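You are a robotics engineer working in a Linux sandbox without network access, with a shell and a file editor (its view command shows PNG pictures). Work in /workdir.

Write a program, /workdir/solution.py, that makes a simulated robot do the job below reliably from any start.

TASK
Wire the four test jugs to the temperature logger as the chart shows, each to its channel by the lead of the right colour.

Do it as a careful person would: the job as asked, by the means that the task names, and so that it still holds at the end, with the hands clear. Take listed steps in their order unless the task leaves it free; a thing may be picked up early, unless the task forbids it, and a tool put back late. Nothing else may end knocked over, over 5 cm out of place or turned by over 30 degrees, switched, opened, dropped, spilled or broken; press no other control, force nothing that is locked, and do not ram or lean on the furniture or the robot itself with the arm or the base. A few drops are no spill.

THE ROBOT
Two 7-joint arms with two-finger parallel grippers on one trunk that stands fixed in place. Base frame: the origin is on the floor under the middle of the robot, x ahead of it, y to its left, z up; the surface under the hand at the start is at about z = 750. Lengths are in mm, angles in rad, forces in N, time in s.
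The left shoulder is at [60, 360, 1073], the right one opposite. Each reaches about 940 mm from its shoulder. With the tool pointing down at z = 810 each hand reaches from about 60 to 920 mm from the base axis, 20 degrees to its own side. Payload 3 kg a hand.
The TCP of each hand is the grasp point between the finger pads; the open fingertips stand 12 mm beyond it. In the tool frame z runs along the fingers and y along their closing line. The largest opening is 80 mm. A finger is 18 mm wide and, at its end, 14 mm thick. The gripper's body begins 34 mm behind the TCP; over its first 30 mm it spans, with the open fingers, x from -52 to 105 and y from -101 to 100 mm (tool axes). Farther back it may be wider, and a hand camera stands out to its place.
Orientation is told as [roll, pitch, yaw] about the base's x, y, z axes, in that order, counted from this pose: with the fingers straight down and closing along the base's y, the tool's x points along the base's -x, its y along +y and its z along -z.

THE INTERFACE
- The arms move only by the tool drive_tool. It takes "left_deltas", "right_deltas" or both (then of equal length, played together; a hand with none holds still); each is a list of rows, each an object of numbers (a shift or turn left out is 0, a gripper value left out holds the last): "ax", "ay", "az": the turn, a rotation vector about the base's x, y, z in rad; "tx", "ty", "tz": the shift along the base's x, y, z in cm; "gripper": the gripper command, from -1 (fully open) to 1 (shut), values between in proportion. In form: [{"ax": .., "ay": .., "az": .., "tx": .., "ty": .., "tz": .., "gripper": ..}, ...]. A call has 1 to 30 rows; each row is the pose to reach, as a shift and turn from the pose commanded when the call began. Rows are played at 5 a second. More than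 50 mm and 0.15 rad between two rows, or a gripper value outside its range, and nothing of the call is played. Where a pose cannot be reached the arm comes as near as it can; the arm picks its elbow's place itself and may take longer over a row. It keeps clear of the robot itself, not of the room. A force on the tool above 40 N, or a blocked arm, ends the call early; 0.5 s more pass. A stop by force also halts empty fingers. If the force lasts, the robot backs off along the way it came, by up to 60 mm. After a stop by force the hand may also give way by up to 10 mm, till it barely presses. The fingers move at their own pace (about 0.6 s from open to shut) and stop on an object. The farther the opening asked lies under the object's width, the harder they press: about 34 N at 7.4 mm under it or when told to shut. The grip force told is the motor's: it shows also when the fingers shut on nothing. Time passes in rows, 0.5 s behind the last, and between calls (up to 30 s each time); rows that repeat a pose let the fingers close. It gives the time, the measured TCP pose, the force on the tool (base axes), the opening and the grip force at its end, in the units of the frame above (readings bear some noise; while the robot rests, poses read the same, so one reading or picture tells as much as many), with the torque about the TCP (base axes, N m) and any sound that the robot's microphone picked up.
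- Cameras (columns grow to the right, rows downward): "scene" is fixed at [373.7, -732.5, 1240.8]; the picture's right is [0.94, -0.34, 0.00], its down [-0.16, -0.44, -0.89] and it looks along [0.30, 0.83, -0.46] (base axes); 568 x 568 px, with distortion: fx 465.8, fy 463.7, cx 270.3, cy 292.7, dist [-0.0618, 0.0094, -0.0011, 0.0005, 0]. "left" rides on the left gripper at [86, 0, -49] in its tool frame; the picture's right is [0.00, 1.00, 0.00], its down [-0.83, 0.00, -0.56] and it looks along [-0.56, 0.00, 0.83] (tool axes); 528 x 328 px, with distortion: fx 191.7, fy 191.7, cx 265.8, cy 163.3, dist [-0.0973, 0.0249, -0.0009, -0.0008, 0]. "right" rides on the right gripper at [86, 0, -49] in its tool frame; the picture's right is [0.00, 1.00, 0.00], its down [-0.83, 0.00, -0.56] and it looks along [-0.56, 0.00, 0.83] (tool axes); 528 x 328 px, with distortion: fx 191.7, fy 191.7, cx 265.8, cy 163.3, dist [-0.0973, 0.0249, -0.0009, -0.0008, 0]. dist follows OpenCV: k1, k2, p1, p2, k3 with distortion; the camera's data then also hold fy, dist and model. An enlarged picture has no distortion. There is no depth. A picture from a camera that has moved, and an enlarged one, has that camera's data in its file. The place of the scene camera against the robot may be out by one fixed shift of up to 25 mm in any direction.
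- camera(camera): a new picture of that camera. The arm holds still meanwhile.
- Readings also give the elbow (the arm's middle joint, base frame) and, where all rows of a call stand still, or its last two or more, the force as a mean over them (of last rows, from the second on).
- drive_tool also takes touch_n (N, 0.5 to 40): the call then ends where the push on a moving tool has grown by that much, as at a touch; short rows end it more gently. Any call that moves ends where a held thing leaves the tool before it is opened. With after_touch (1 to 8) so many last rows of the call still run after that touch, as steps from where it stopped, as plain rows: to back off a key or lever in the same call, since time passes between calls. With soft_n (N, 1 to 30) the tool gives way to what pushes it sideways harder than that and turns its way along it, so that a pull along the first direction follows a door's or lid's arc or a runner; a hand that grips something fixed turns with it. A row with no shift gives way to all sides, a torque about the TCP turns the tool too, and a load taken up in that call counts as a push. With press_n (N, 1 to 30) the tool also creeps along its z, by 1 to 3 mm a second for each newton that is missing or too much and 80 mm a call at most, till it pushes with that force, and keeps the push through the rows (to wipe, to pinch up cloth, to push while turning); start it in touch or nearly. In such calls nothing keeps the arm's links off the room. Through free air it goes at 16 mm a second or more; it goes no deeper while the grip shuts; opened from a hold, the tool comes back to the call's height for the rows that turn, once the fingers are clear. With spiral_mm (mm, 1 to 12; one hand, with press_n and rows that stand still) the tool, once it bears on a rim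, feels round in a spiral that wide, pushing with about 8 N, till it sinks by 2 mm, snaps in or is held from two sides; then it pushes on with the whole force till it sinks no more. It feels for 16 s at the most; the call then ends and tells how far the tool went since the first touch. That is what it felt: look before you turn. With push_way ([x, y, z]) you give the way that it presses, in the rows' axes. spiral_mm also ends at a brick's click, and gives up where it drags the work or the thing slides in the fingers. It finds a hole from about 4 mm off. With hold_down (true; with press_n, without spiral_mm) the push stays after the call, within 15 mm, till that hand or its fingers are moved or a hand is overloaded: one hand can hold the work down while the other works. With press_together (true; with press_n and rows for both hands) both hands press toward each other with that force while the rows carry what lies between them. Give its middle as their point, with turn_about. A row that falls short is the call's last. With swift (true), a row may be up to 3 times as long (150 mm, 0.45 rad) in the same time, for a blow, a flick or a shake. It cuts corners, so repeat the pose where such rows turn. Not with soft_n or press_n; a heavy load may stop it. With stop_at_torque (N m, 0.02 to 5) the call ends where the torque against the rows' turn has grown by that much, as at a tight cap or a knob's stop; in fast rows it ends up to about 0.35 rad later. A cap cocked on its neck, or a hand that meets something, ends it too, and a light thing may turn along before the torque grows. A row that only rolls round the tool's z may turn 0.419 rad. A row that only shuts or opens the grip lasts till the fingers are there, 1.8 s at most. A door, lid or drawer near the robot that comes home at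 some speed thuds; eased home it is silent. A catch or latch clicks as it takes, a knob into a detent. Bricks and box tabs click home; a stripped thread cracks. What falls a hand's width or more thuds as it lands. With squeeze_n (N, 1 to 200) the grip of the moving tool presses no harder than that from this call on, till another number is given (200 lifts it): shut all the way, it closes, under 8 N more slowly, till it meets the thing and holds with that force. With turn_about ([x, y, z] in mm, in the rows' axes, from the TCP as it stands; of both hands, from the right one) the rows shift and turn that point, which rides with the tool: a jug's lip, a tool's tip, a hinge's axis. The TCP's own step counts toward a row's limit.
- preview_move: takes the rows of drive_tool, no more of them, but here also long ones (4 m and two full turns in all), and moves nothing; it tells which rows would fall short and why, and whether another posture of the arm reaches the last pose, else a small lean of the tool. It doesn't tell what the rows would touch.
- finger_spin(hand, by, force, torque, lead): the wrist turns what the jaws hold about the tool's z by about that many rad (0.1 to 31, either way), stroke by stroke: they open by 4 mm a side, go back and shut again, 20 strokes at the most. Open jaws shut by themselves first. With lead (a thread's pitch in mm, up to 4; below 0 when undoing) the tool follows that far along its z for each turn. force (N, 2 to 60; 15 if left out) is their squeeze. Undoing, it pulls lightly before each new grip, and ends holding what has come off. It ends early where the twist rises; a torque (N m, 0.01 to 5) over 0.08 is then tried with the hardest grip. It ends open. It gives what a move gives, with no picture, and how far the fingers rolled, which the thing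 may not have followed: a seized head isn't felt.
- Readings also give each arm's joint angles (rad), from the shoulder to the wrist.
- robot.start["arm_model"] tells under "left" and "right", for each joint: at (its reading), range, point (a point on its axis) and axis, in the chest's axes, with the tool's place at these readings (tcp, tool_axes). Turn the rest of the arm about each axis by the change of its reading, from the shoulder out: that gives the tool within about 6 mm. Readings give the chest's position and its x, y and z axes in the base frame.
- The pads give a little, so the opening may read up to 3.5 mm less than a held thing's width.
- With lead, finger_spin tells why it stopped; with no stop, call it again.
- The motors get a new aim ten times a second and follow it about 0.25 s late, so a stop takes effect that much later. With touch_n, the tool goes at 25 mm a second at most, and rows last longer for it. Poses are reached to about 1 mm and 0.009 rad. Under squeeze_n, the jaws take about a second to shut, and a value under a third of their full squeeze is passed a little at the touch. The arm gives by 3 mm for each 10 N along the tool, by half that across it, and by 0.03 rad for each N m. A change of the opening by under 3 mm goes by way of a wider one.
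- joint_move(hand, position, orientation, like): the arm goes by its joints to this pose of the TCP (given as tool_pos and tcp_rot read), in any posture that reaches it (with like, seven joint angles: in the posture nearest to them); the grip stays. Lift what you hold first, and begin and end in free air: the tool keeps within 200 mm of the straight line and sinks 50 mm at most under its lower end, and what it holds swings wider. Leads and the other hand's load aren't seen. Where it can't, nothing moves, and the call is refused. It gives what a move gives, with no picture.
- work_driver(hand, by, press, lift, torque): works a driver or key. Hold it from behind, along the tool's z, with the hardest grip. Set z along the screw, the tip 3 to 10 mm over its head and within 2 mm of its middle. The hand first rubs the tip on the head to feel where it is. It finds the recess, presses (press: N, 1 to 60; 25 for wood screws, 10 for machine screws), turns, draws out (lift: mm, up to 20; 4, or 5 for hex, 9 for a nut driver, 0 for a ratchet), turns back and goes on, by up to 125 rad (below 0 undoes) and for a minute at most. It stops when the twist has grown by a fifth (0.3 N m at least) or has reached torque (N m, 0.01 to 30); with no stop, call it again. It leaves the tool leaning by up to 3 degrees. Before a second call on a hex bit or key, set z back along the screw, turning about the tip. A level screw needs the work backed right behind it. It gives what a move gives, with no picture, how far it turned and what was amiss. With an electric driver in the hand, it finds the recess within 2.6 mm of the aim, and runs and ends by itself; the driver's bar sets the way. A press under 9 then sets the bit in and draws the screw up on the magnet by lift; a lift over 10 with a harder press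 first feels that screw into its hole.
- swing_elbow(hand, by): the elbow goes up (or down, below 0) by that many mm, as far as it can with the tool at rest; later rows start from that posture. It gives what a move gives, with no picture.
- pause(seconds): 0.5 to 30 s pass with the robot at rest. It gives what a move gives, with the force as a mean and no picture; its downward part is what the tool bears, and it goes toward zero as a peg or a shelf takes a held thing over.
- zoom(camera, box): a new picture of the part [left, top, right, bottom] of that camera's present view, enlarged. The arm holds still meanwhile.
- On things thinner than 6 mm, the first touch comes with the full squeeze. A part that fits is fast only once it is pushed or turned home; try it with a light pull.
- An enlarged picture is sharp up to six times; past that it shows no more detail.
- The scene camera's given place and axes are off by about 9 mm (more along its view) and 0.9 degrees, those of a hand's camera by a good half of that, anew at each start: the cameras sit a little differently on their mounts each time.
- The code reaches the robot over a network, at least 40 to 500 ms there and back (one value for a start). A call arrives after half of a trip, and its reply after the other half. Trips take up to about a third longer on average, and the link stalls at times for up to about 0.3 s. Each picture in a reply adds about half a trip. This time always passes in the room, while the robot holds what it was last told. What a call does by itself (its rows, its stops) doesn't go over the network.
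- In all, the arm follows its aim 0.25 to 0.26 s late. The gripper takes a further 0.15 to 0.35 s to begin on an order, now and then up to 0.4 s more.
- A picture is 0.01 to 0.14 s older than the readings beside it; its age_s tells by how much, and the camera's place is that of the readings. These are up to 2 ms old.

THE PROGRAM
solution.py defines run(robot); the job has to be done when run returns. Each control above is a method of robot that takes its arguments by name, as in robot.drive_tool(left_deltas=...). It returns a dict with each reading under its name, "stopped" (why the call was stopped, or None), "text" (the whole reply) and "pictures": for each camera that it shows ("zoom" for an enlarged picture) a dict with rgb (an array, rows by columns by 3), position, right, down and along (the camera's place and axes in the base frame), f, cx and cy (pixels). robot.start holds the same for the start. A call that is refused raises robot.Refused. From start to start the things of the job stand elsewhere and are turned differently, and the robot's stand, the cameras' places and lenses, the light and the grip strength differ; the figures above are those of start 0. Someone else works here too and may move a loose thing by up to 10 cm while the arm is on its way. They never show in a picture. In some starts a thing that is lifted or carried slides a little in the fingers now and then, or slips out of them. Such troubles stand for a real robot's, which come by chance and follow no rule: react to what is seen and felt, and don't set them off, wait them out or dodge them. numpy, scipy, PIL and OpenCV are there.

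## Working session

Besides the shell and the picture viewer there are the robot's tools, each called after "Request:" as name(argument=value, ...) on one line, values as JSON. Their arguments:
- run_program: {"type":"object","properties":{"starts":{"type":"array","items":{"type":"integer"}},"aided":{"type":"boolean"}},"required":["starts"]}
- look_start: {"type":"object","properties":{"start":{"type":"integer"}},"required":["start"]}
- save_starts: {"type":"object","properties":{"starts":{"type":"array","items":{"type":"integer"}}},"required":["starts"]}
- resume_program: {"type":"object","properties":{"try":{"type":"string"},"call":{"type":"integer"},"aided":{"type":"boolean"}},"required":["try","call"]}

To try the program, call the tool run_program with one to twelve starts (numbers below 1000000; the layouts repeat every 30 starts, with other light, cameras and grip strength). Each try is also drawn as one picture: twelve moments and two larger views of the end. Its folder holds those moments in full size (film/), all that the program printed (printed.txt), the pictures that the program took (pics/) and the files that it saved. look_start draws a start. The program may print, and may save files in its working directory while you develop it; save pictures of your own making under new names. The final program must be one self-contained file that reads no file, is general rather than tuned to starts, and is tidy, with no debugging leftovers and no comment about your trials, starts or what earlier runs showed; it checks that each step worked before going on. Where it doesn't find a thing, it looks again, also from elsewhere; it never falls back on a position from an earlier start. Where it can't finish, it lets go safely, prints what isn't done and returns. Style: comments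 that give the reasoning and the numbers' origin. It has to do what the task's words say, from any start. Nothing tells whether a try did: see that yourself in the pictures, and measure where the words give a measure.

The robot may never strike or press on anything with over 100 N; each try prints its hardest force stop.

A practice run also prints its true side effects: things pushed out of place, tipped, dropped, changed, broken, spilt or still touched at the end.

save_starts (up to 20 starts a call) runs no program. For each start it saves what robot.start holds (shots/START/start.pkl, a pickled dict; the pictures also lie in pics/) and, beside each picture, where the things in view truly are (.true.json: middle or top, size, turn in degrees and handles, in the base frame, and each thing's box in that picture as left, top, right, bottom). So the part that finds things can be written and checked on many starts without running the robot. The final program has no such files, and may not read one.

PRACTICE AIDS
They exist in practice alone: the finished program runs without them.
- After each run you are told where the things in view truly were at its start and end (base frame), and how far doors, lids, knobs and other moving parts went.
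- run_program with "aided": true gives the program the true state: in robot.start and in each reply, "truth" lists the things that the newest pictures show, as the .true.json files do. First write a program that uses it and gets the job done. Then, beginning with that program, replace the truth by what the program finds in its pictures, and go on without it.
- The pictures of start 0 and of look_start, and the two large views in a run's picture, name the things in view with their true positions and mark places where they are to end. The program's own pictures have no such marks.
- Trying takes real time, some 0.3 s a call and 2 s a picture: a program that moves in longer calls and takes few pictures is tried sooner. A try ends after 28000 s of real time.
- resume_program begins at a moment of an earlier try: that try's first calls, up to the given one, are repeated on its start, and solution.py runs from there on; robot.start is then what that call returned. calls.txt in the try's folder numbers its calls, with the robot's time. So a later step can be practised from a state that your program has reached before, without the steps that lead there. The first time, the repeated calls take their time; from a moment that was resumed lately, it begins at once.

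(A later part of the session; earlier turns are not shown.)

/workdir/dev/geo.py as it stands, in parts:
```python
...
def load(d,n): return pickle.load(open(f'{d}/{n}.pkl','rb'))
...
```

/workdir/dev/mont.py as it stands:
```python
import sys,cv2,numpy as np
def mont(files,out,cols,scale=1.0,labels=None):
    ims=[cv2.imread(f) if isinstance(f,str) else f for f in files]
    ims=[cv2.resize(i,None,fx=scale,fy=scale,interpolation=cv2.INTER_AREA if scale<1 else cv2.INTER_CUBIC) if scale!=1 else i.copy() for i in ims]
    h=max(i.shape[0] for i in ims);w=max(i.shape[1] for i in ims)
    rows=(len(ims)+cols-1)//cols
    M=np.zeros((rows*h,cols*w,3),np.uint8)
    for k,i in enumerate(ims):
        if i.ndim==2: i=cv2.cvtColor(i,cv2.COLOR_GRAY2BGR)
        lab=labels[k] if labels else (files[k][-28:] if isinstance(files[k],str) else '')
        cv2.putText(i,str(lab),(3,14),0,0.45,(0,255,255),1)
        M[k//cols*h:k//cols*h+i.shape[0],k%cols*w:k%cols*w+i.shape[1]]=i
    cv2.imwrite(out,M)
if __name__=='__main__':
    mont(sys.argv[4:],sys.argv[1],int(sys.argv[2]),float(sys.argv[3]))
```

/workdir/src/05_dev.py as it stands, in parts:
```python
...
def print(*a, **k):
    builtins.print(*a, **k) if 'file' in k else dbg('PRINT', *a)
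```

Request:
run_program(starts=[618,619,620,621,622,623,624,625,626,627,628,629])

```text
start 618: the program ran to its end; ended at 779 s after 459 calls; force stops 0; side effects: none; picture: runs/022_start618/film.png
truly, at the start (base frame, mm): yellow lead middle [492.0, 72.0, 755.0]; yellow plug middle [484.0, 347.0, 757.0], turned 0.0 degrees; yellow plug middle [511.0, -203.0, 757.0], turned 3.0 degrees; white lead middle [563.0, -46.0, 753.0]; white plug middle [576.0, 230.0, 757.0], turned -177.0 degrees; white plug middle [549.0, -323.0, 757.0], turned 175.0 degrees; red lead middle [417.0, 33.0, 753.0]; red plug middle [416.0, -244.0, 757.0], turned 179.0 degrees; blue lead middle [490.0, -96.0, 753.0]; blue plug middle [518.0, 178.0, 758.0], turned -84.0 degrees; blue plug middle [466.0, -371.0, 758.0], turned 139.0 degrees
truly, at the end (base frame, mm): yellow lead middle [529.0, 86.0, 860.0]; yellow plug middle [637.0, 250.0, 967.0], turned -91.0 degrees; yellow plug middle [637.0, -25.0, 793.0], turned 91.0 degrees; white lead middle [538.0, 64.0, 832.0]; white plug middle [637.0, 135.0, 967.0], turned -89.0 degrees; white plug middle [637.0, 25.0, 793.0], turned 91.0 degrees; red lead middle [496.0, -195.0, 858.0]; red plug middle [637.0, -125.0, 793.0], turned 93.0 degrees; red plug middle [637.0, -235.0, 967.0], turned -92.0 degrees; blue lead middle [538.0, -183.0, 852.0]; blue plug middle [637.0, -75.0, 793.0], turned 89.0 degrees; blue plug middle [637.0, -350.0, 967.0], turned -90.0 degrees; large steel spring middle [505.0, -620.0, 766.0], turned -90.0 degrees; white pump bellows middle [495.0, -700.0, 770.0], turned -90.0 degrees; marker pen middle [875.0, -490.0, 759.0], turned -70.0 degrees
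The yellow lead is in channel 2.
The yellow lead is in jug A.
The white lead is in channel 1.
The white lead is in jug B.
The red lead is in channel 4.
The red lead is in jug C.
The blue lead is in channel 3.
The blue lead is in jug D.

start 619: the program ran to its end; ended at 834 s after 530 calls; force stops 0; side effects: none; picture: runs/022_start619/film.png
truly, at the start (base frame, mm): yellow lead middle [476.0, -54.0, 753.0]; yellow plug middle [473.0, 223.0, 757.0], turned -179.0 degrees; yellow plug middle [477.0, -331.0, 757.0], turned 180.0 degrees; white lead middle [591.0, -64.0, 753.0]; white plug middle [593.0, 213.0, 757.0], turned -174.0 degrees; white plug middle [588.0, -341.0, 757.0], turned 178.0 degrees; red lead middle [429.0, 3.0, 753.0]; red plug middle [426.0, 280.0, 757.0], turned -179.0 degrees; red plug middle [431.0, -274.0, 757.0], turned 180.0 degrees; blue lead middle [499.0, 52.0, 753.0]; blue plug middle [508.0, 329.0, 757.0], turned 179.0 degrees; blue plug middle [488.0, -225.0, 757.0], turned 177.0 degrees
truly, at the end (base frame, mm): yellow lead middle [534.0, 136.0, 853.0]; yellow plug middle [637.0, 300.0, 967.0], turned 92.0 degrees; yellow plug middle [637.0, 25.0, 793.0], turned -90.0 degrees; white lead middle [560.0, 96.0, 829.0]; white plug middle [637.0, 185.0, 967.0], turned -89.0 degrees; white plug middle [637.0, 75.0, 793.0], turned 90.0 degrees; red lead middle [494.0, -145.0, 866.0]; red plug middle [637.0, -75.0, 793.0], turned 92.0 degrees; red plug middle [637.0, -185.0, 967.0], turned -91.0 degrees; blue lead middle [533.0, -135.0, 853.0]; blue plug middle [637.0, -25.0, 793.0], turned -97.0 degrees; blue plug middle [637.0, -300.0, 967.0], turned -135.0 degrees; large steel spring middle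 [505.0, -570.0, 766.0], turned -90.0 degrees; white pump bellows middle [495.0, -650.0, 770.0], turned -90.0 degrees; marker pen middle [875.0, -440.0, 759.0], turned -70.0 degrees
The yellow lead is in channel 2.
The yellow lead is in jug A.
The white lead is in channel 1.
The white lead is in jug B.
The red lead is in channel 4.
The red lead is in jug C.
The blue lead is in channel 3.
The blue lead is in jug D.

start 620: the program ran to its end; ended at 847 s after 547 calls; force stops 0; side effects: none; picture: runs/022_start620/film.png
truly, at the start (base frame, mm): yellow lead middle [485.0, -171.0, 753.0]; yellow plug middle [457.0, 105.0, 757.0], turned -174.0 degrees; yellow plug middle [511.0, -446.0, 757.0], turned -175.0 degrees; white lead middle [577.0, 13.0, 753.0]; white plug middle [581.0, 289.0, 757.0], turned -175.0 degrees; white plug middle [572.0, -264.0, 757.0], turned 177.0 degrees; red lead middle [406.0, -109.0, 753.0]; red plug middle [400.0, 168.0, 757.0], turned -178.0 degrees; red plug middle [409.0, -385.0, 757.0], turned -180.0 degrees; blue lead middle [529.0, 18.0, 753.0]; blue plug middle [541.0, 294.0, 757.0], turned 178.0 degrees; blue plug middle [516.0, -259.0, 757.0], turned 177.0 degrees
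truly, at the end (base frame, mm): yellow lead middle [521.0, 126.0, 841.0]; yellow plug middle [637.0, -25.0, 793.0], turned 89.0 degrees; white lead middle [552.0, 45.0, 829.0]; white plug middle [637.0, 135.0, 967.0], turned -90.0 degrees; white plug middle [637.0, 25.0, 793.0], turned 92.0 degrees; red lead middle [510.0, -207.0, 832.0]; red plug middle [637.0, -125.0, 793.0], turned 90.0 degrees; red plug middle [637.0, -235.0, 967.0], turned -92.0 degrees; blue lead middle [534.0, -216.0, 833.0]; blue plug middle [637.0, -75.0, 793.0], turned 91.0 degrees; blue plug middle [637.0, -350.0, 967.0], turned -89.0 degrees; large steel spring middle [505.0, -620.0, 766.0], turned -90.0 degrees; white pump bellows middle [495.0, -700.0, 770.0], turned -90.0 degrees; marker pen middle [875.0, -490.0, 759.0], turned -70.0 degrees
The yellow lead is in channel 2.
The yellow lead is in jug A.
The white lead is in channel 1.
The white lead is in jug B.
The red lead is in channel 4.
The red lead is in jug C.
The blue lead is in channel 3.
The blue lead is in jug D.

start 621: the program ran to its end; ended at 681 s after 431 calls; force stops 0; side effects: none; picture: runs/022_start621/film.png
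truly, at the start (base frame, mm): yellow lead middle [676.0, -102.0, 753.0]; yellow plug middle [681.0, 175.0, 757.0], turned 179.0 degrees; yellow plug middle [668.0, -379.0, 757.0], turned 178.0 degrees; white lead middle [663.0, 44.0, 753.0]; white plug middle [667.0, 321.0, 757.0], turned -174.0 degrees; white plug middle [658.0, -233.0, 757.0], turned 177.0 degrees; red lead middle [531.0, -67.0, 753.0]; red plug middle [548.0, 210.0, 757.0], turned 177.0 degrees; red plug middle [511.0, -343.0, 757.0], turned 175.0 degrees; blue lead middle [587.0, -82.0, 753.0]; blue plug middle [615.0, 194.0, 757.0], turned 175.0 degrees; blue plug middle [557.0, -357.0, 757.0], turned 173.0 degrees
truly, at the end (base frame, mm): yellow lead middle [623.0, 175.0, 841.0]; yellow plug middle [737.0, 300.0, 967.0], turned 90.0 degrees; yellow plug middle [737.0, 25.0, 793.0], turned -92.0 degrees; white lead middle [611.0, 127.0, 831.0]; white plug middle [737.0, 185.0, 967.0], turned 90.0 degrees; white plug middle [737.0, 75.0, 793.0], turned -95.0 degrees; red lead middle [615.0, -161.0, 829.0]; red plug middle [737.0, -75.0, 793.0], turned 91.0 degrees; red plug middle [737.0, -185.0, 967.0], turned -91.0 degrees; blue lead middle [619.0, -175.0, 843.0]; blue plug middle [737.0, -25.0, 793.0], turned 92.0 degrees; blue plug middle [737.0, -300.0, 967.0], turned -96.0 degrees; large steel spring middle [605.0, -570.0, 766.0], turned -90.0 degrees; white pump bellows middle [595.0, -650.0, 770.0], turned -90.0 degrees; marker pen middle [975.0, -440.0, 759.0], turned -70.0 degrees
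The yellow lead is in channel 2.
The yellow lead is in jug A.
The white lead is in channel 1.
The white lead is in jug B.
The red lead is in channel 4.
The red lead is in jug C.
The blue lead is in channel 3.
The blue lead is in jug D.

start 622: the program ran to its end; ended at 706 s after 430 calls; force stops 1, the hardest at 40 N; side effects: none; picture: runs/022_start622/film.png
truly, at the start (base frame, mm): yellow lead middle [520.0, 11.0, 753.0]; yellow plug middle [527.0, 287.0, 757.0], turned 179.0 degrees; yellow plug middle [512.0, -266.0, 757.0], turned 178.0 degrees; white lead middle [631.0, -61.0, 753.0]; white plug middle [630.0, 216.0, 757.0], turned -174.0 degrees; white plug middle [631.0, -338.0, 757.0], turned 178.0 degrees; red lead middle [470.0, 26.0, 753.0]; red plug middle [462.0, 303.0, 757.0], turned -178.0 degrees; red plug middle [477.0, -251.0, 757.0], turned -179.0 degrees; blue lead middle [584.0, 89.0, 753.0]; blue plug middle [588.0, 366.0, 757.0], turned 180.0 degrees; blue plug middle [578.0, -188.0, 757.0], turned 178.0 degrees; large steel spring middle [555.0, -570.0, 766.0], turned -90.0 degrees
truly, at the end (base frame, mm): yellow lead middle [570.0, 174.0, 843.0]; yellow plug middle [687.0, 300.0, 967.0], turned 90.0 degrees; yellow plug middle [687.0, 25.0, 793.0], turned 91.0 degrees; white lead middle [597.0, 99.0, 827.0]; white plug middle [687.0, 185.0, 967.0], turned -90.0 degrees; white plug middle [687.0, 75.0, 793.0], turned -91.0 degrees; red lead middle [558.0, -157.0, 834.0]; red plug middle [687.0, -75.0, 793.0], turned 160.0 degrees; red plug middle [687.0, -185.0, 967.0], turned -92.0 degrees; blue lead middle [577.0, -177.0, 834.0]; blue plug middle [687.0, -25.0, 793.0], turned -94.0 degrees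; blue plug middle [687.0, -300.0, 967.0], turned -92.0 degrees; large steel spring middle [555.0, -570.0, 766.0], turned -90.0 degrees; white pump bellows middle [545.0, -650.0, 770.0], turned -90.0 degrees; marker pen middle [925.0, -440.0, 759.0], turned -70.0 degrees
The red plug for jug C: the fingers did not close on the plug.
The yellow lead is in channel 2.
The yellow lead is in jug A.
The white lead is in channel 1.
The white lead is in jug B.
The red lead is in channel 4.
The red lead is in jug C.
The blue lead is in channel 3.
The blue lead is in jug D.

start 623: the program ran to its end; ended at 781 s after 416 calls; force stops 0; side effects: none; picture: runs/022_start623/film.png
truly, at the start (base frame, mm): yellow lead middle [504.0, 73.0, 753.0]; yellow plug middle [478.0, 349.0, 757.0], turned -174.0 degrees; yellow plug middle [527.0, -203.0, 757.0], turned -176.0 degrees; white lead middle [622.0, -53.0, 753.0]; white plug middle [621.0, 224.0, 757.0], turned -174.0 degrees; white plug middle [621.0, -330.0, 757.0], turned 178.0 degrees; red lead middle [480.0, -86.0, 753.0]; red plug middle [478.0, 191.0, 757.0], turned -179.0 degrees; red plug middle [481.0, -363.0, 757.0], turned 180.0 degrees; blue lead middle [550.0, 12.0, 753.0]; blue plug middle [522.0, 287.0, 757.0], turned -174.0 degrees; blue plug middle [576.0, -264.0, 757.0], turned -175.0 degrees; large steel spring middle [555.0, -620.0, 766.0], turned -90.0 degrees
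truly, at the end (base frame, mm): yellow lead middle [590.0, 90.0, 842.0]; yellow plug middle [687.0, 250.0, 967.0], turned 93.0 degrees; yellow plug middle [687.0, -25.0, 793.0], turned 90.0 degrees; white lead middle [586.0, 52.0, 835.0]; white plug middle [687.0, 135.0, 967.0], turned -91.0 degrees; white plug middle [687.0, 25.0, 793.0], turned 91.0 degrees; red lead middle [546.0, -195.0, 857.0]; red plug middle [687.0, -125.0, 793.0], turned 91.0 degrees; red plug middle [687.0, -235.0, 967.0], turned -91.0 degrees; blue lead middle [590.0, -184.0, 847.0]; blue plug middle [687.0, -75.0, 793.0], turned -104.0 degrees; blue plug middle [687.0, -350.0, 967.0], turned -124.0 degrees; large steel spring middle [555.0, -620.0, 766.0], turned -90.0 degrees; white pump bellows middle [545.0, -700.0, 770.0], turned -90.0 degrees; marker pen middle [925.0, -490.0, 759.0], turned -70.0 degrees
The yellow lead is in channel 2.
The yellow lead is in jug A.
The white lead is in channel 1.
The white lead is in jug B.
The red lead is in channel 4.
The red lead is in jug C.
The blue lead is in channel 3.
The blue lead is in jug D.

start 624: the program ran to its end; ended at 643 s after 441 calls; force stops 0; side effects: none; picture: runs/022_start624/film.png
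truly, at the start (base frame, mm): yellow lead middle [479.0, 196.0, 753.0]; yellow plug middle [473.0, 473.0, 757.0], turned -178.0 degrees; yellow plug middle [483.0, -80.0, 757.0], turned -180.0 degrees; white lead middle [574.0, 143.0, 753.0]; white plug middle [585.0, 420.0, 757.0], turned -176.0 degrees; white plug middle [563.0, -134.0, 757.0], turned 176.0 degrees; red lead middle [418.0, 107.0, 753.0]; red plug middle [422.0, 384.0, 757.0], turned 180.0 degrees; red plug middle [413.0, -170.0, 757.0], turned 178.0 degrees; blue lead middle [522.0, 135.0, 753.0]; blue plug middle [516.0, 412.0, 757.0], turned -178.0 degrees; blue plug middle [525.0, -142.0, 757.0], turned -180.0 degrees
truly, at the end (base frame, mm): yellow lead middle [520.0, 276.0, 842.0]; yellow plug middle [637.0, 400.0, 967.0], turned 95.0 degrees; yellow plug middle [637.0, 125.0, 793.0], turned -93.0 degrees; white lead middle [526.0, 224.0, 828.0]; white plug middle [637.0, 285.0, 967.0], turned -93.0 degrees; white plug middle [637.0, 175.0, 793.0], turned -90.0 degrees; red lead middle [508.0, -57.0, 834.0]; red plug middle [637.0, 25.0, 793.0], turned -92.0 degrees; red plug middle [637.0, -85.0, 967.0], turned -94.0 degrees; blue lead middle [534.0, -63.0, 833.0]; blue plug middle [637.0, 75.0, 793.0], turned -100.0 degrees; blue plug middle [637.0, -200.0, 967.0], turned -90.0 degrees; large steel spring middle [505.0, -470.0, 766.0], turned -90.0 degrees; white pump bellows middle [495.0, -550.0, 770.0], turned -90.0 degrees; marker pen middle [875.0, -340.0, 759.0], turned -70.0 degrees
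The white plug for channel 1: stopped in row 6 (right hand): the held thing left the tool; the commanded pose is now the measured one.
The yellow lead is in channel 2.
The yellow lead is in jug A.
The white lead is in channel 1.
The white lead is in jug B.
The red lead is in channel 4.
The red lead is in jug C.
The blue lead is in channel 3.
The blue lead is in jug D.

start 625: the program ran to its end; ended at 627 s after 430 calls; force stops 0; side effects: none; picture: runs/022_start625/film.png
truly, at the start (base frame, mm): yellow lead middle [566.0, -42.0, 753.0]; yellow plug middle [557.0, 235.0, 757.0], turned -178.0 degrees; yellow plug middle [573.0, -318.0, 757.0], turned -179.0 degrees; white lead middle [665.0, -56.0, 753.0]; white plug middle [678.0, 220.0, 757.0], turned -177.0 degrees; white plug middle [650.0, -333.0, 757.0], turned 175.0 degrees; red lead middle [526.0, 58.0, 753.0]; red plug middle [528.0, 335.0, 757.0], turned -180.0 degrees; red plug middle [523.0, -219.0, 757.0], turned 179.0 degrees; blue lead middle [654.0, 38.0, 753.0]; blue plug middle [669.0, 315.0, 757.0], turned 177.0 degrees; blue plug middle [637.0, -238.0, 757.0], turned 176.0 degrees
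truly, at the end (base frame, mm): yellow lead middle [621.0, 176.0, 841.0]; yellow plug middle [737.0, 300.0, 967.0], turned 99.0 degrees; yellow plug middle [737.0, 25.0, 793.0], turned -95.0 degrees; white lead middle [653.0, 97.0, 827.0]; white plug middle [737.0, 185.0, 967.0], turned -90.0 degrees; white plug middle [737.0, 75.0, 793.0], turned -90.0 degrees; red lead middle [617.0, -161.0, 828.0]; red plug middle [737.0, -75.0, 793.0], turned 94.0 degrees; red plug middle [737.0, -185.0, 967.0], turned -92.0 degrees; blue lead middle [621.0, -168.0, 841.0]; blue plug middle [737.0, -25.0, 793.0], turned 94.0 degrees; blue plug middle [737.0, -300.0, 967.0], turned -90.0 degrees; large steel spring middle [605.0, -570.0, 766.0], turned -90.0 degrees; white pump bellows middle [595.0, -650.0, 770.0], turned -90.0 degrees; marker pen middle [975.0, -440.0, 759.0], turned -70.0 degrees
The yellow lead is in channel 2.
The yellow lead is in jug A.
The white lead is in channel 1.
The white lead is in jug B.
The red lead is in channel 4.
The red lead is in jug C.
The blue lead is in channel 3.
The blue lead is in jug D.

start 626: the program ran to its end; ended at 956 s after 496 calls; force stops 0; side effects: none; picture: runs/022_start626/film.png
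truly, at the start (base frame, mm): yellow lead middle [570.0, 78.0, 753.0]; yellow plug middle [575.0, 355.0, 757.0], turned 179.0 degrees; yellow plug middle [563.0, -199.0, 757.0], turned 178.0 degrees; white lead middle [661.0, -35.0, 753.0]; white plug middle [666.0, 242.0, 757.0], turned -175.0 degrees; white plug middle [655.0, -312.0, 757.0], turned 177.0 degrees; red lead middle [504.0, -2.0, 753.0]; red plug middle [505.0, 275.0, 757.0], turned -180.0 degrees; red plug middle [501.0, -279.0, 757.0], turned 179.0 degrees; blue lead middle [601.0, -50.0, 753.0]; blue plug middle [627.0, 226.0, 757.0], turned 175.0 degrees; blue plug middle [573.0, -326.0, 757.0], turned 174.0 degrees
truly, at the end (base frame, mm): yellow lead middle [631.0, 133.0, 860.0]; yellow plug middle [737.0, 300.0, 967.0], turned -92.0 degrees; yellow plug middle [737.0, 25.0, 793.0], turned 91.0 degrees; white lead middle [645.0, 98.0, 828.0]; white plug middle [737.0, 185.0, 967.0], turned -91.0 degrees; white plug middle [737.0, 75.0, 793.0], turned 103.0 degrees; red lead middle [616.0, -94.0, 848.0]; red plug middle [737.0, -75.0, 793.0], turned 92.0 degrees; red plug middle [737.0, -185.0, 967.0], turned -91.0 degrees; blue lead middle [627.0, -168.0, 836.0]; blue plug middle [737.0, -25.0, 793.0], turned 91.0 degrees; blue plug middle [737.0, -300.0, 967.0], turned -90.0 degrees; large steel spring middle [605.0, -570.0, 766.0], turned -90.0 degrees; white pump bellows middle [595.0, -650.0, 770.0], turned -90.0 degrees; marker pen middle [975.0, -440.0, 759.0], turned -70.0 degrees
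The yellow lead is in channel 2.
The yellow lead is in jug A.
The white lead is in channel 1.
The white lead is in jug B.
The red lead is in channel 4.
The red lead is in jug C.
The blue lead is in channel 3.
The blue lead is in jug D.

start 627: the program ran to its end; ended at 965 s after 522 calls; force stops 0; side effects: none; picture: runs/022_start627/film.png
truly, at the start (base frame, mm): yellow lead middle [460.0, -61.0, 753.0]; yellow plug middle [479.0, 215.0, 757.0], turned 180.0 degrees; yellow plug middle [462.0, -337.0, 757.0], turned -179.0 degrees; white lead middle [552.0, -59.0, 753.0]; white plug middle [552.0, 218.0, 757.0], turned -174.0 degrees; white plug middle [552.0, -336.0, 757.0], turned 178.0 degrees; red lead middle [466.0, 46.0, 754.0]; red plug middle [455.0, 321.0, 757.0], turned 3.0 degrees; red plug middle [489.0, -224.0, 757.0], turned -4.0 degrees; blue lead middle [515.0, -50.0, 753.0]; blue plug middle [514.0, 227.0, 757.0], turned -179.0 degrees; blue plug middle [514.0, -327.0, 757.0], turned 179.0 degrees; large steel spring middle [505.0, -620.0, 766.0], turned -90.0 degrees
truly, at the end (base frame, mm): yellow lead middle [530.0, 91.0, 857.0]; yellow plug middle [637.0, 250.0, 967.0], turned -90.0 degrees; yellow plug middle [637.0, -25.0, 793.0], turned 102.0 degrees; white lead middle [530.0, 65.0, 829.0]; white plug middle [637.0, 135.0, 967.0], turned -90.0 degrees; white plug middle [637.0, 25.0, 793.0], turned -91.0 degrees; red lead middle [518.0, -132.0, 854.0]; red plug middle [637.0, -125.0, 793.0], turned -91.0 degrees; red plug middle [637.0, -235.0, 967.0], turned -91.0 degrees; blue lead middle [530.0, -214.0, 835.0]; blue plug middle [637.0, -75.0, 793.0], turned 93.0 degrees; blue plug middle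 [637.0, -350.0, 967.0], turned -90.0 degrees; large steel spring middle [505.0, -620.0, 766.0], turned -90.0 degrees; white pump bellows middle [495.0, -700.0, 770.0], turned -90.0 degrees; marker pen middle [875.0, -490.0, 759.0], turned -70.0 degrees
The yellow lead is in channel 2.
The yellow lead is in jug A.
The white lead is in channel 1.
The white lead is in jug B.
The red lead is in channel 4.
The red lead is in jug C.
The blue lead is in channel 3.
The blue lead is in jug D.

start 628: the program ran to its end; ended at 1556 s after 831 calls; force stops 0; side effects: none; picture: runs/022_start628/film.png
truly, at the start (base frame, mm): yellow lead middle [560.0, 25.0, 753.0]; yellow plug middle [558.0, 302.0, 757.0], turned -179.0 degrees; yellow plug middle [560.0, -252.0, 757.0], turned 179.0 degrees; white lead middle [649.0, -33.0, 753.0]; white plug middle [649.0, 244.0, 757.0], turned -174.0 degrees; white plug middle [649.0, -310.0, 757.0], turned 178.0 degrees; red lead middle [533.0, -80.0, 753.0]; red plug middle [539.0, 197.0, 757.0], turned 179.0 degrees; red plug middle [526.0, -357.0, 757.0], turned 178.0 degrees; blue lead middle [622.0, 78.0, 753.0]; blue plug middle [642.0, 354.0, 757.0], turned 177.0 degrees; blue plug middle [601.0, -198.0, 757.0], turned 175.0 degrees; large steel spring middle [605.0, -570.0, 766.0], turned -90.0 degrees
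truly, at the end (base frame, mm): yellow lead middle [614.0, 154.0, 870.0]; yellow plug middle [737.0, 300.0, 967.0], turned 89.0 degrees; yellow plug middle [737.0, 25.0, 793.0], turned -90.0 degrees; white lead middle [630.0, 74.0, 849.0]; white plug middle [737.0, 185.0, 967.0], turned 89.0 degrees; white plug middle [737.0, 75.0, 793.0], turned 109.0 degrees; red lead middle [596.0, -144.0, 855.0]; red plug middle [737.0, -75.0, 793.0], turned 92.0 degrees; red plug middle [737.0, -185.0, 967.0], turned -92.0 degrees; blue lead middle [632.0, -139.0, 850.0]; blue plug middle [737.0, -25.0, 793.0], turned 90.0 degrees; blue plug middle [737.0, -300.0, 967.0], turned -91.0 degrees; large steel spring middle [605.0, -570.0, 766.0], turned -90.0 degrees; white pump bellows middle [595.0, -650.0, 770.0], turned -90.0 degrees; marker pen middle [975.0, -440.0, 759.0], turned -70.0 degrees
The yellow lead is in channel 2.
The yellow lead is in jug A.
The white lead is in channel 1.
The white lead is in jug B.
The red lead is in channel 4.
The red lead is in jug C.
The blue lead is in channel 3.
The blue lead is in jug D.

start 629: the program ran to its end; ended at 810 s after 509 calls; force stops 0; side effects: none; picture: runs/022_start629/film.png
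truly, at the start (base frame, mm): yellow lead middle [612.0, -44.0, 754.0]; yellow plug middle [591.0, 230.0, 757.0], turned 7.0 degrees; yellow plug middle [671.0, -313.0, 757.0], turned 18.0 degrees; white lead middle [657.0, 69.0, 754.0]; white plug middle [645.0, 344.0, 757.0], turned -177.0 degrees; white plug middle [720.0, -195.0, 766.0], turned -166.0 degrees; red lead middle [518.0, 72.0, 753.0]; red plug middle [525.0, 349.0, 757.0], turned 179.0 degrees; red plug middle [510.0, -204.0, 757.0], turned 178.0 degrees; blue lead middle [643.0, -66.0, 754.0]; blue plug middle [692.0, 202.0, 757.0], turned 165.0 degrees; blue plug middle [613.0, -337.0, 757.0], turned 179.0 degrees
truly, at the end (base frame, mm): yellow lead middle [623.0, 211.0, 840.0]; yellow plug middle [737.0, 350.0, 967.0], turned 92.0 degrees; yellow plug middle [737.0, 75.0, 793.0], turned -91.0 degrees; white lead middle [625.0, 193.0, 832.0]; white plug middle [737.0, 235.0, 967.0], turned 90.0 degrees; white plug middle [737.0, 125.0, 793.0], turned -91.0 degrees; red lead middle [608.0, -106.0, 835.0]; red plug middle [737.0, -25.0, 793.0], turned 93.0 degrees; red plug middle [737.0, -135.0, 967.0], turned -92.0 degrees; blue lead middle [632.0, -117.0, 834.0]; blue plug middle [737.0, 25.0, 793.0], turned -91.0 degrees; blue plug middle [737.0, -250.0, 967.0], turned -92.0 degrees; large steel spring middle [605.0, -520.0, 766.0], turned -90.0 degrees; white pump bellows middle [595.0, -600.0, 770.0], turned -90.0 degrees; marker pen middle [975.0, -390.0, 759.0], turned -70.0 degrees
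The yellow lead is in channel 2.
The yellow lead is in jug A.
The white lead is in channel 1.
The white lead is in jug B.
The red lead is in channel 4.
The red lead is in jug C.
The blue lead is in channel 3.
The blue lead is in jug D.
```

```bash
cd /workdir && cp solution.py dev/final_v1.py && python3 - <<'E'
import sys,glob,cv2,json; sys.path.insert(0,'dev')
from mont import mont
F=sorted(glob.glob('runs/022_start620/pics/*zoom*.png')); print(len(F),F[-3:])
mont([cv2.imread(f) for f in F[-3:]],'v/a.png',3,1.0)
F=sorted(glob.glob('runs/022_start628/pics/*zoom*.png')); print(len(F))
O=[]
for f in F[24:]:
    d=json.load(open(f[:-4]+'.json'))
    if d['position'][2]>1080: O.append(f)
print(len(O)); O=O[::2][:30]
mont([cv2.imread(f) for f in O],'v/b.png',5,0.58,[f.split('/')[-1][:3] for f in O])
E
```

```text
85 ['runs/022_start620/pics/593_zoom.png', 'runs/022_start620/pics/596_zoom.png', 'runs/022_start620/pics/599_zoom.png']
114
47
```

View /workdir/v/a.png

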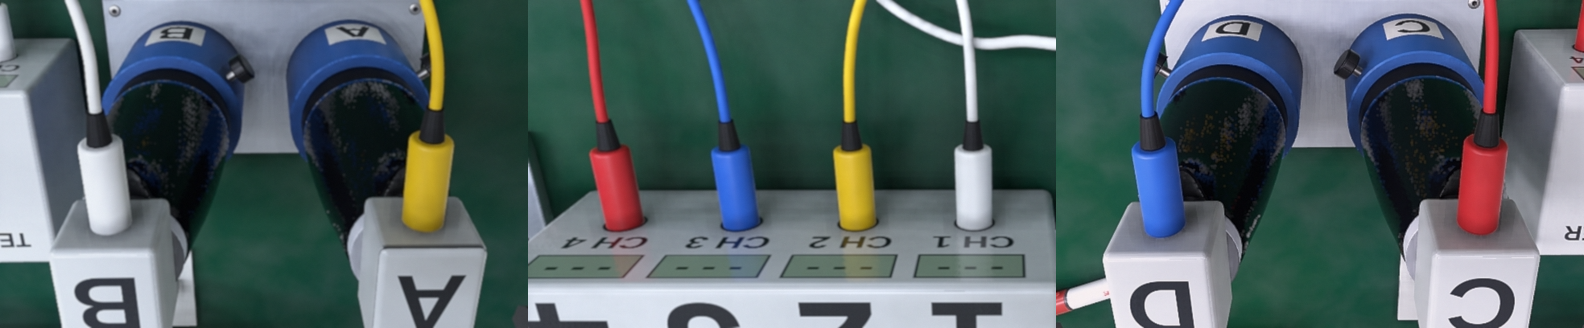

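View /workdir/v/b.png

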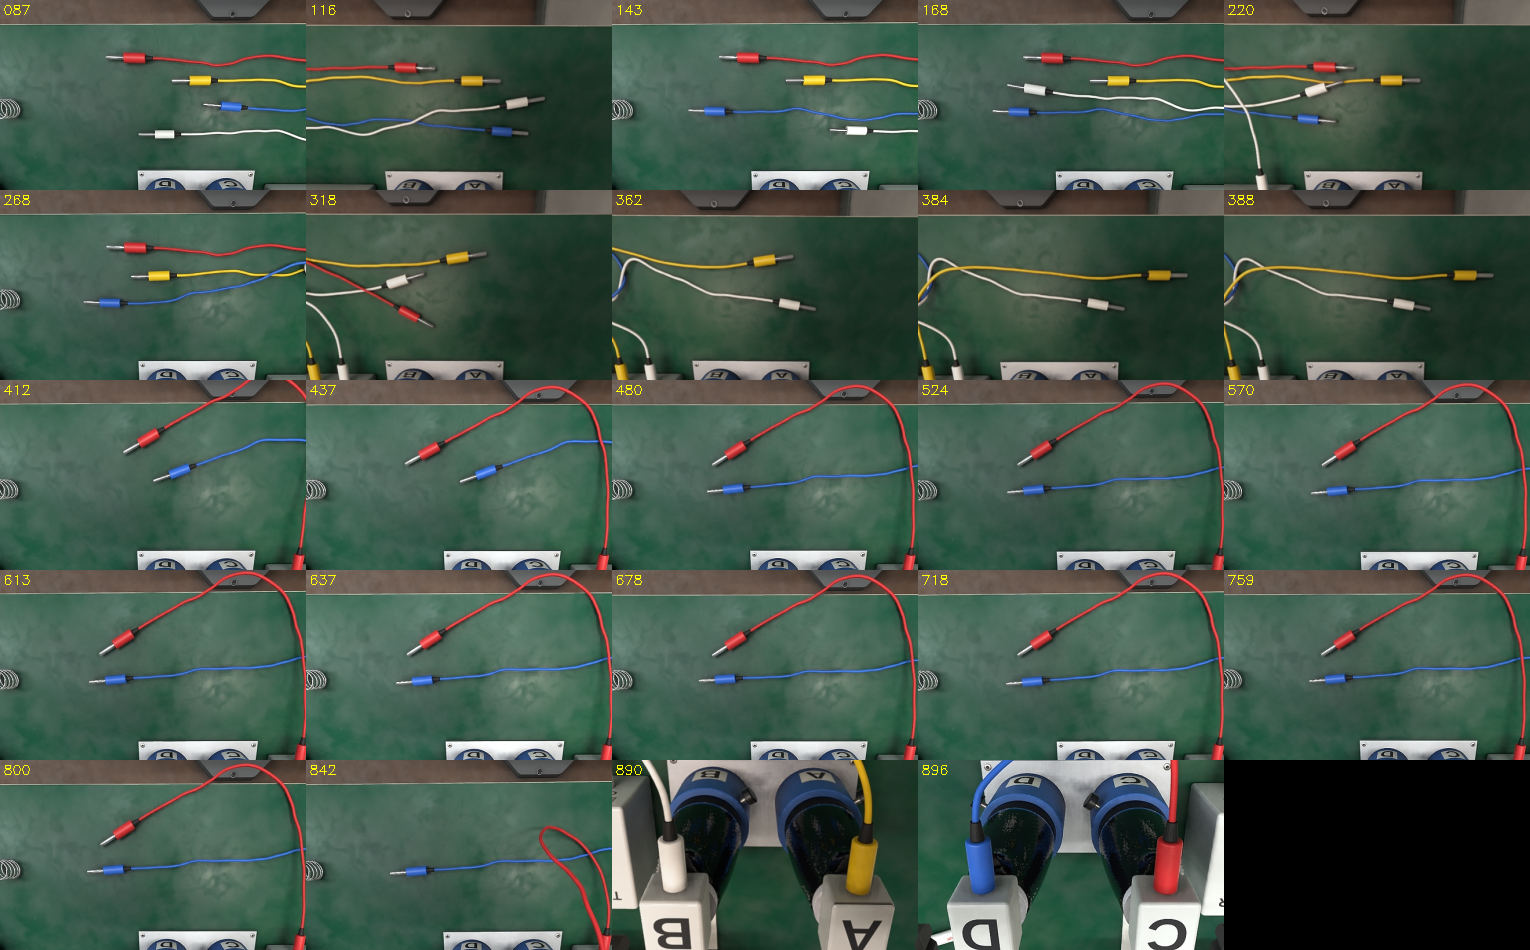

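```bash
cd /workdir && md5sum solution.py dev/final_v1.py && wc -l solution.py && grep -n "dbg\|DEV\|truth\|open(" solution.py | head; ls
```

```text
c5ba02ac700ae9dcd1769a64c1e05047  solution.py
c5ba02ac700ae9dcd1769a64c1e05047  dev/final_v1.py
1445 solution.py
__pycache__
build.sh
dev
pics
runs
shots
solution.py
src
start0
v
```

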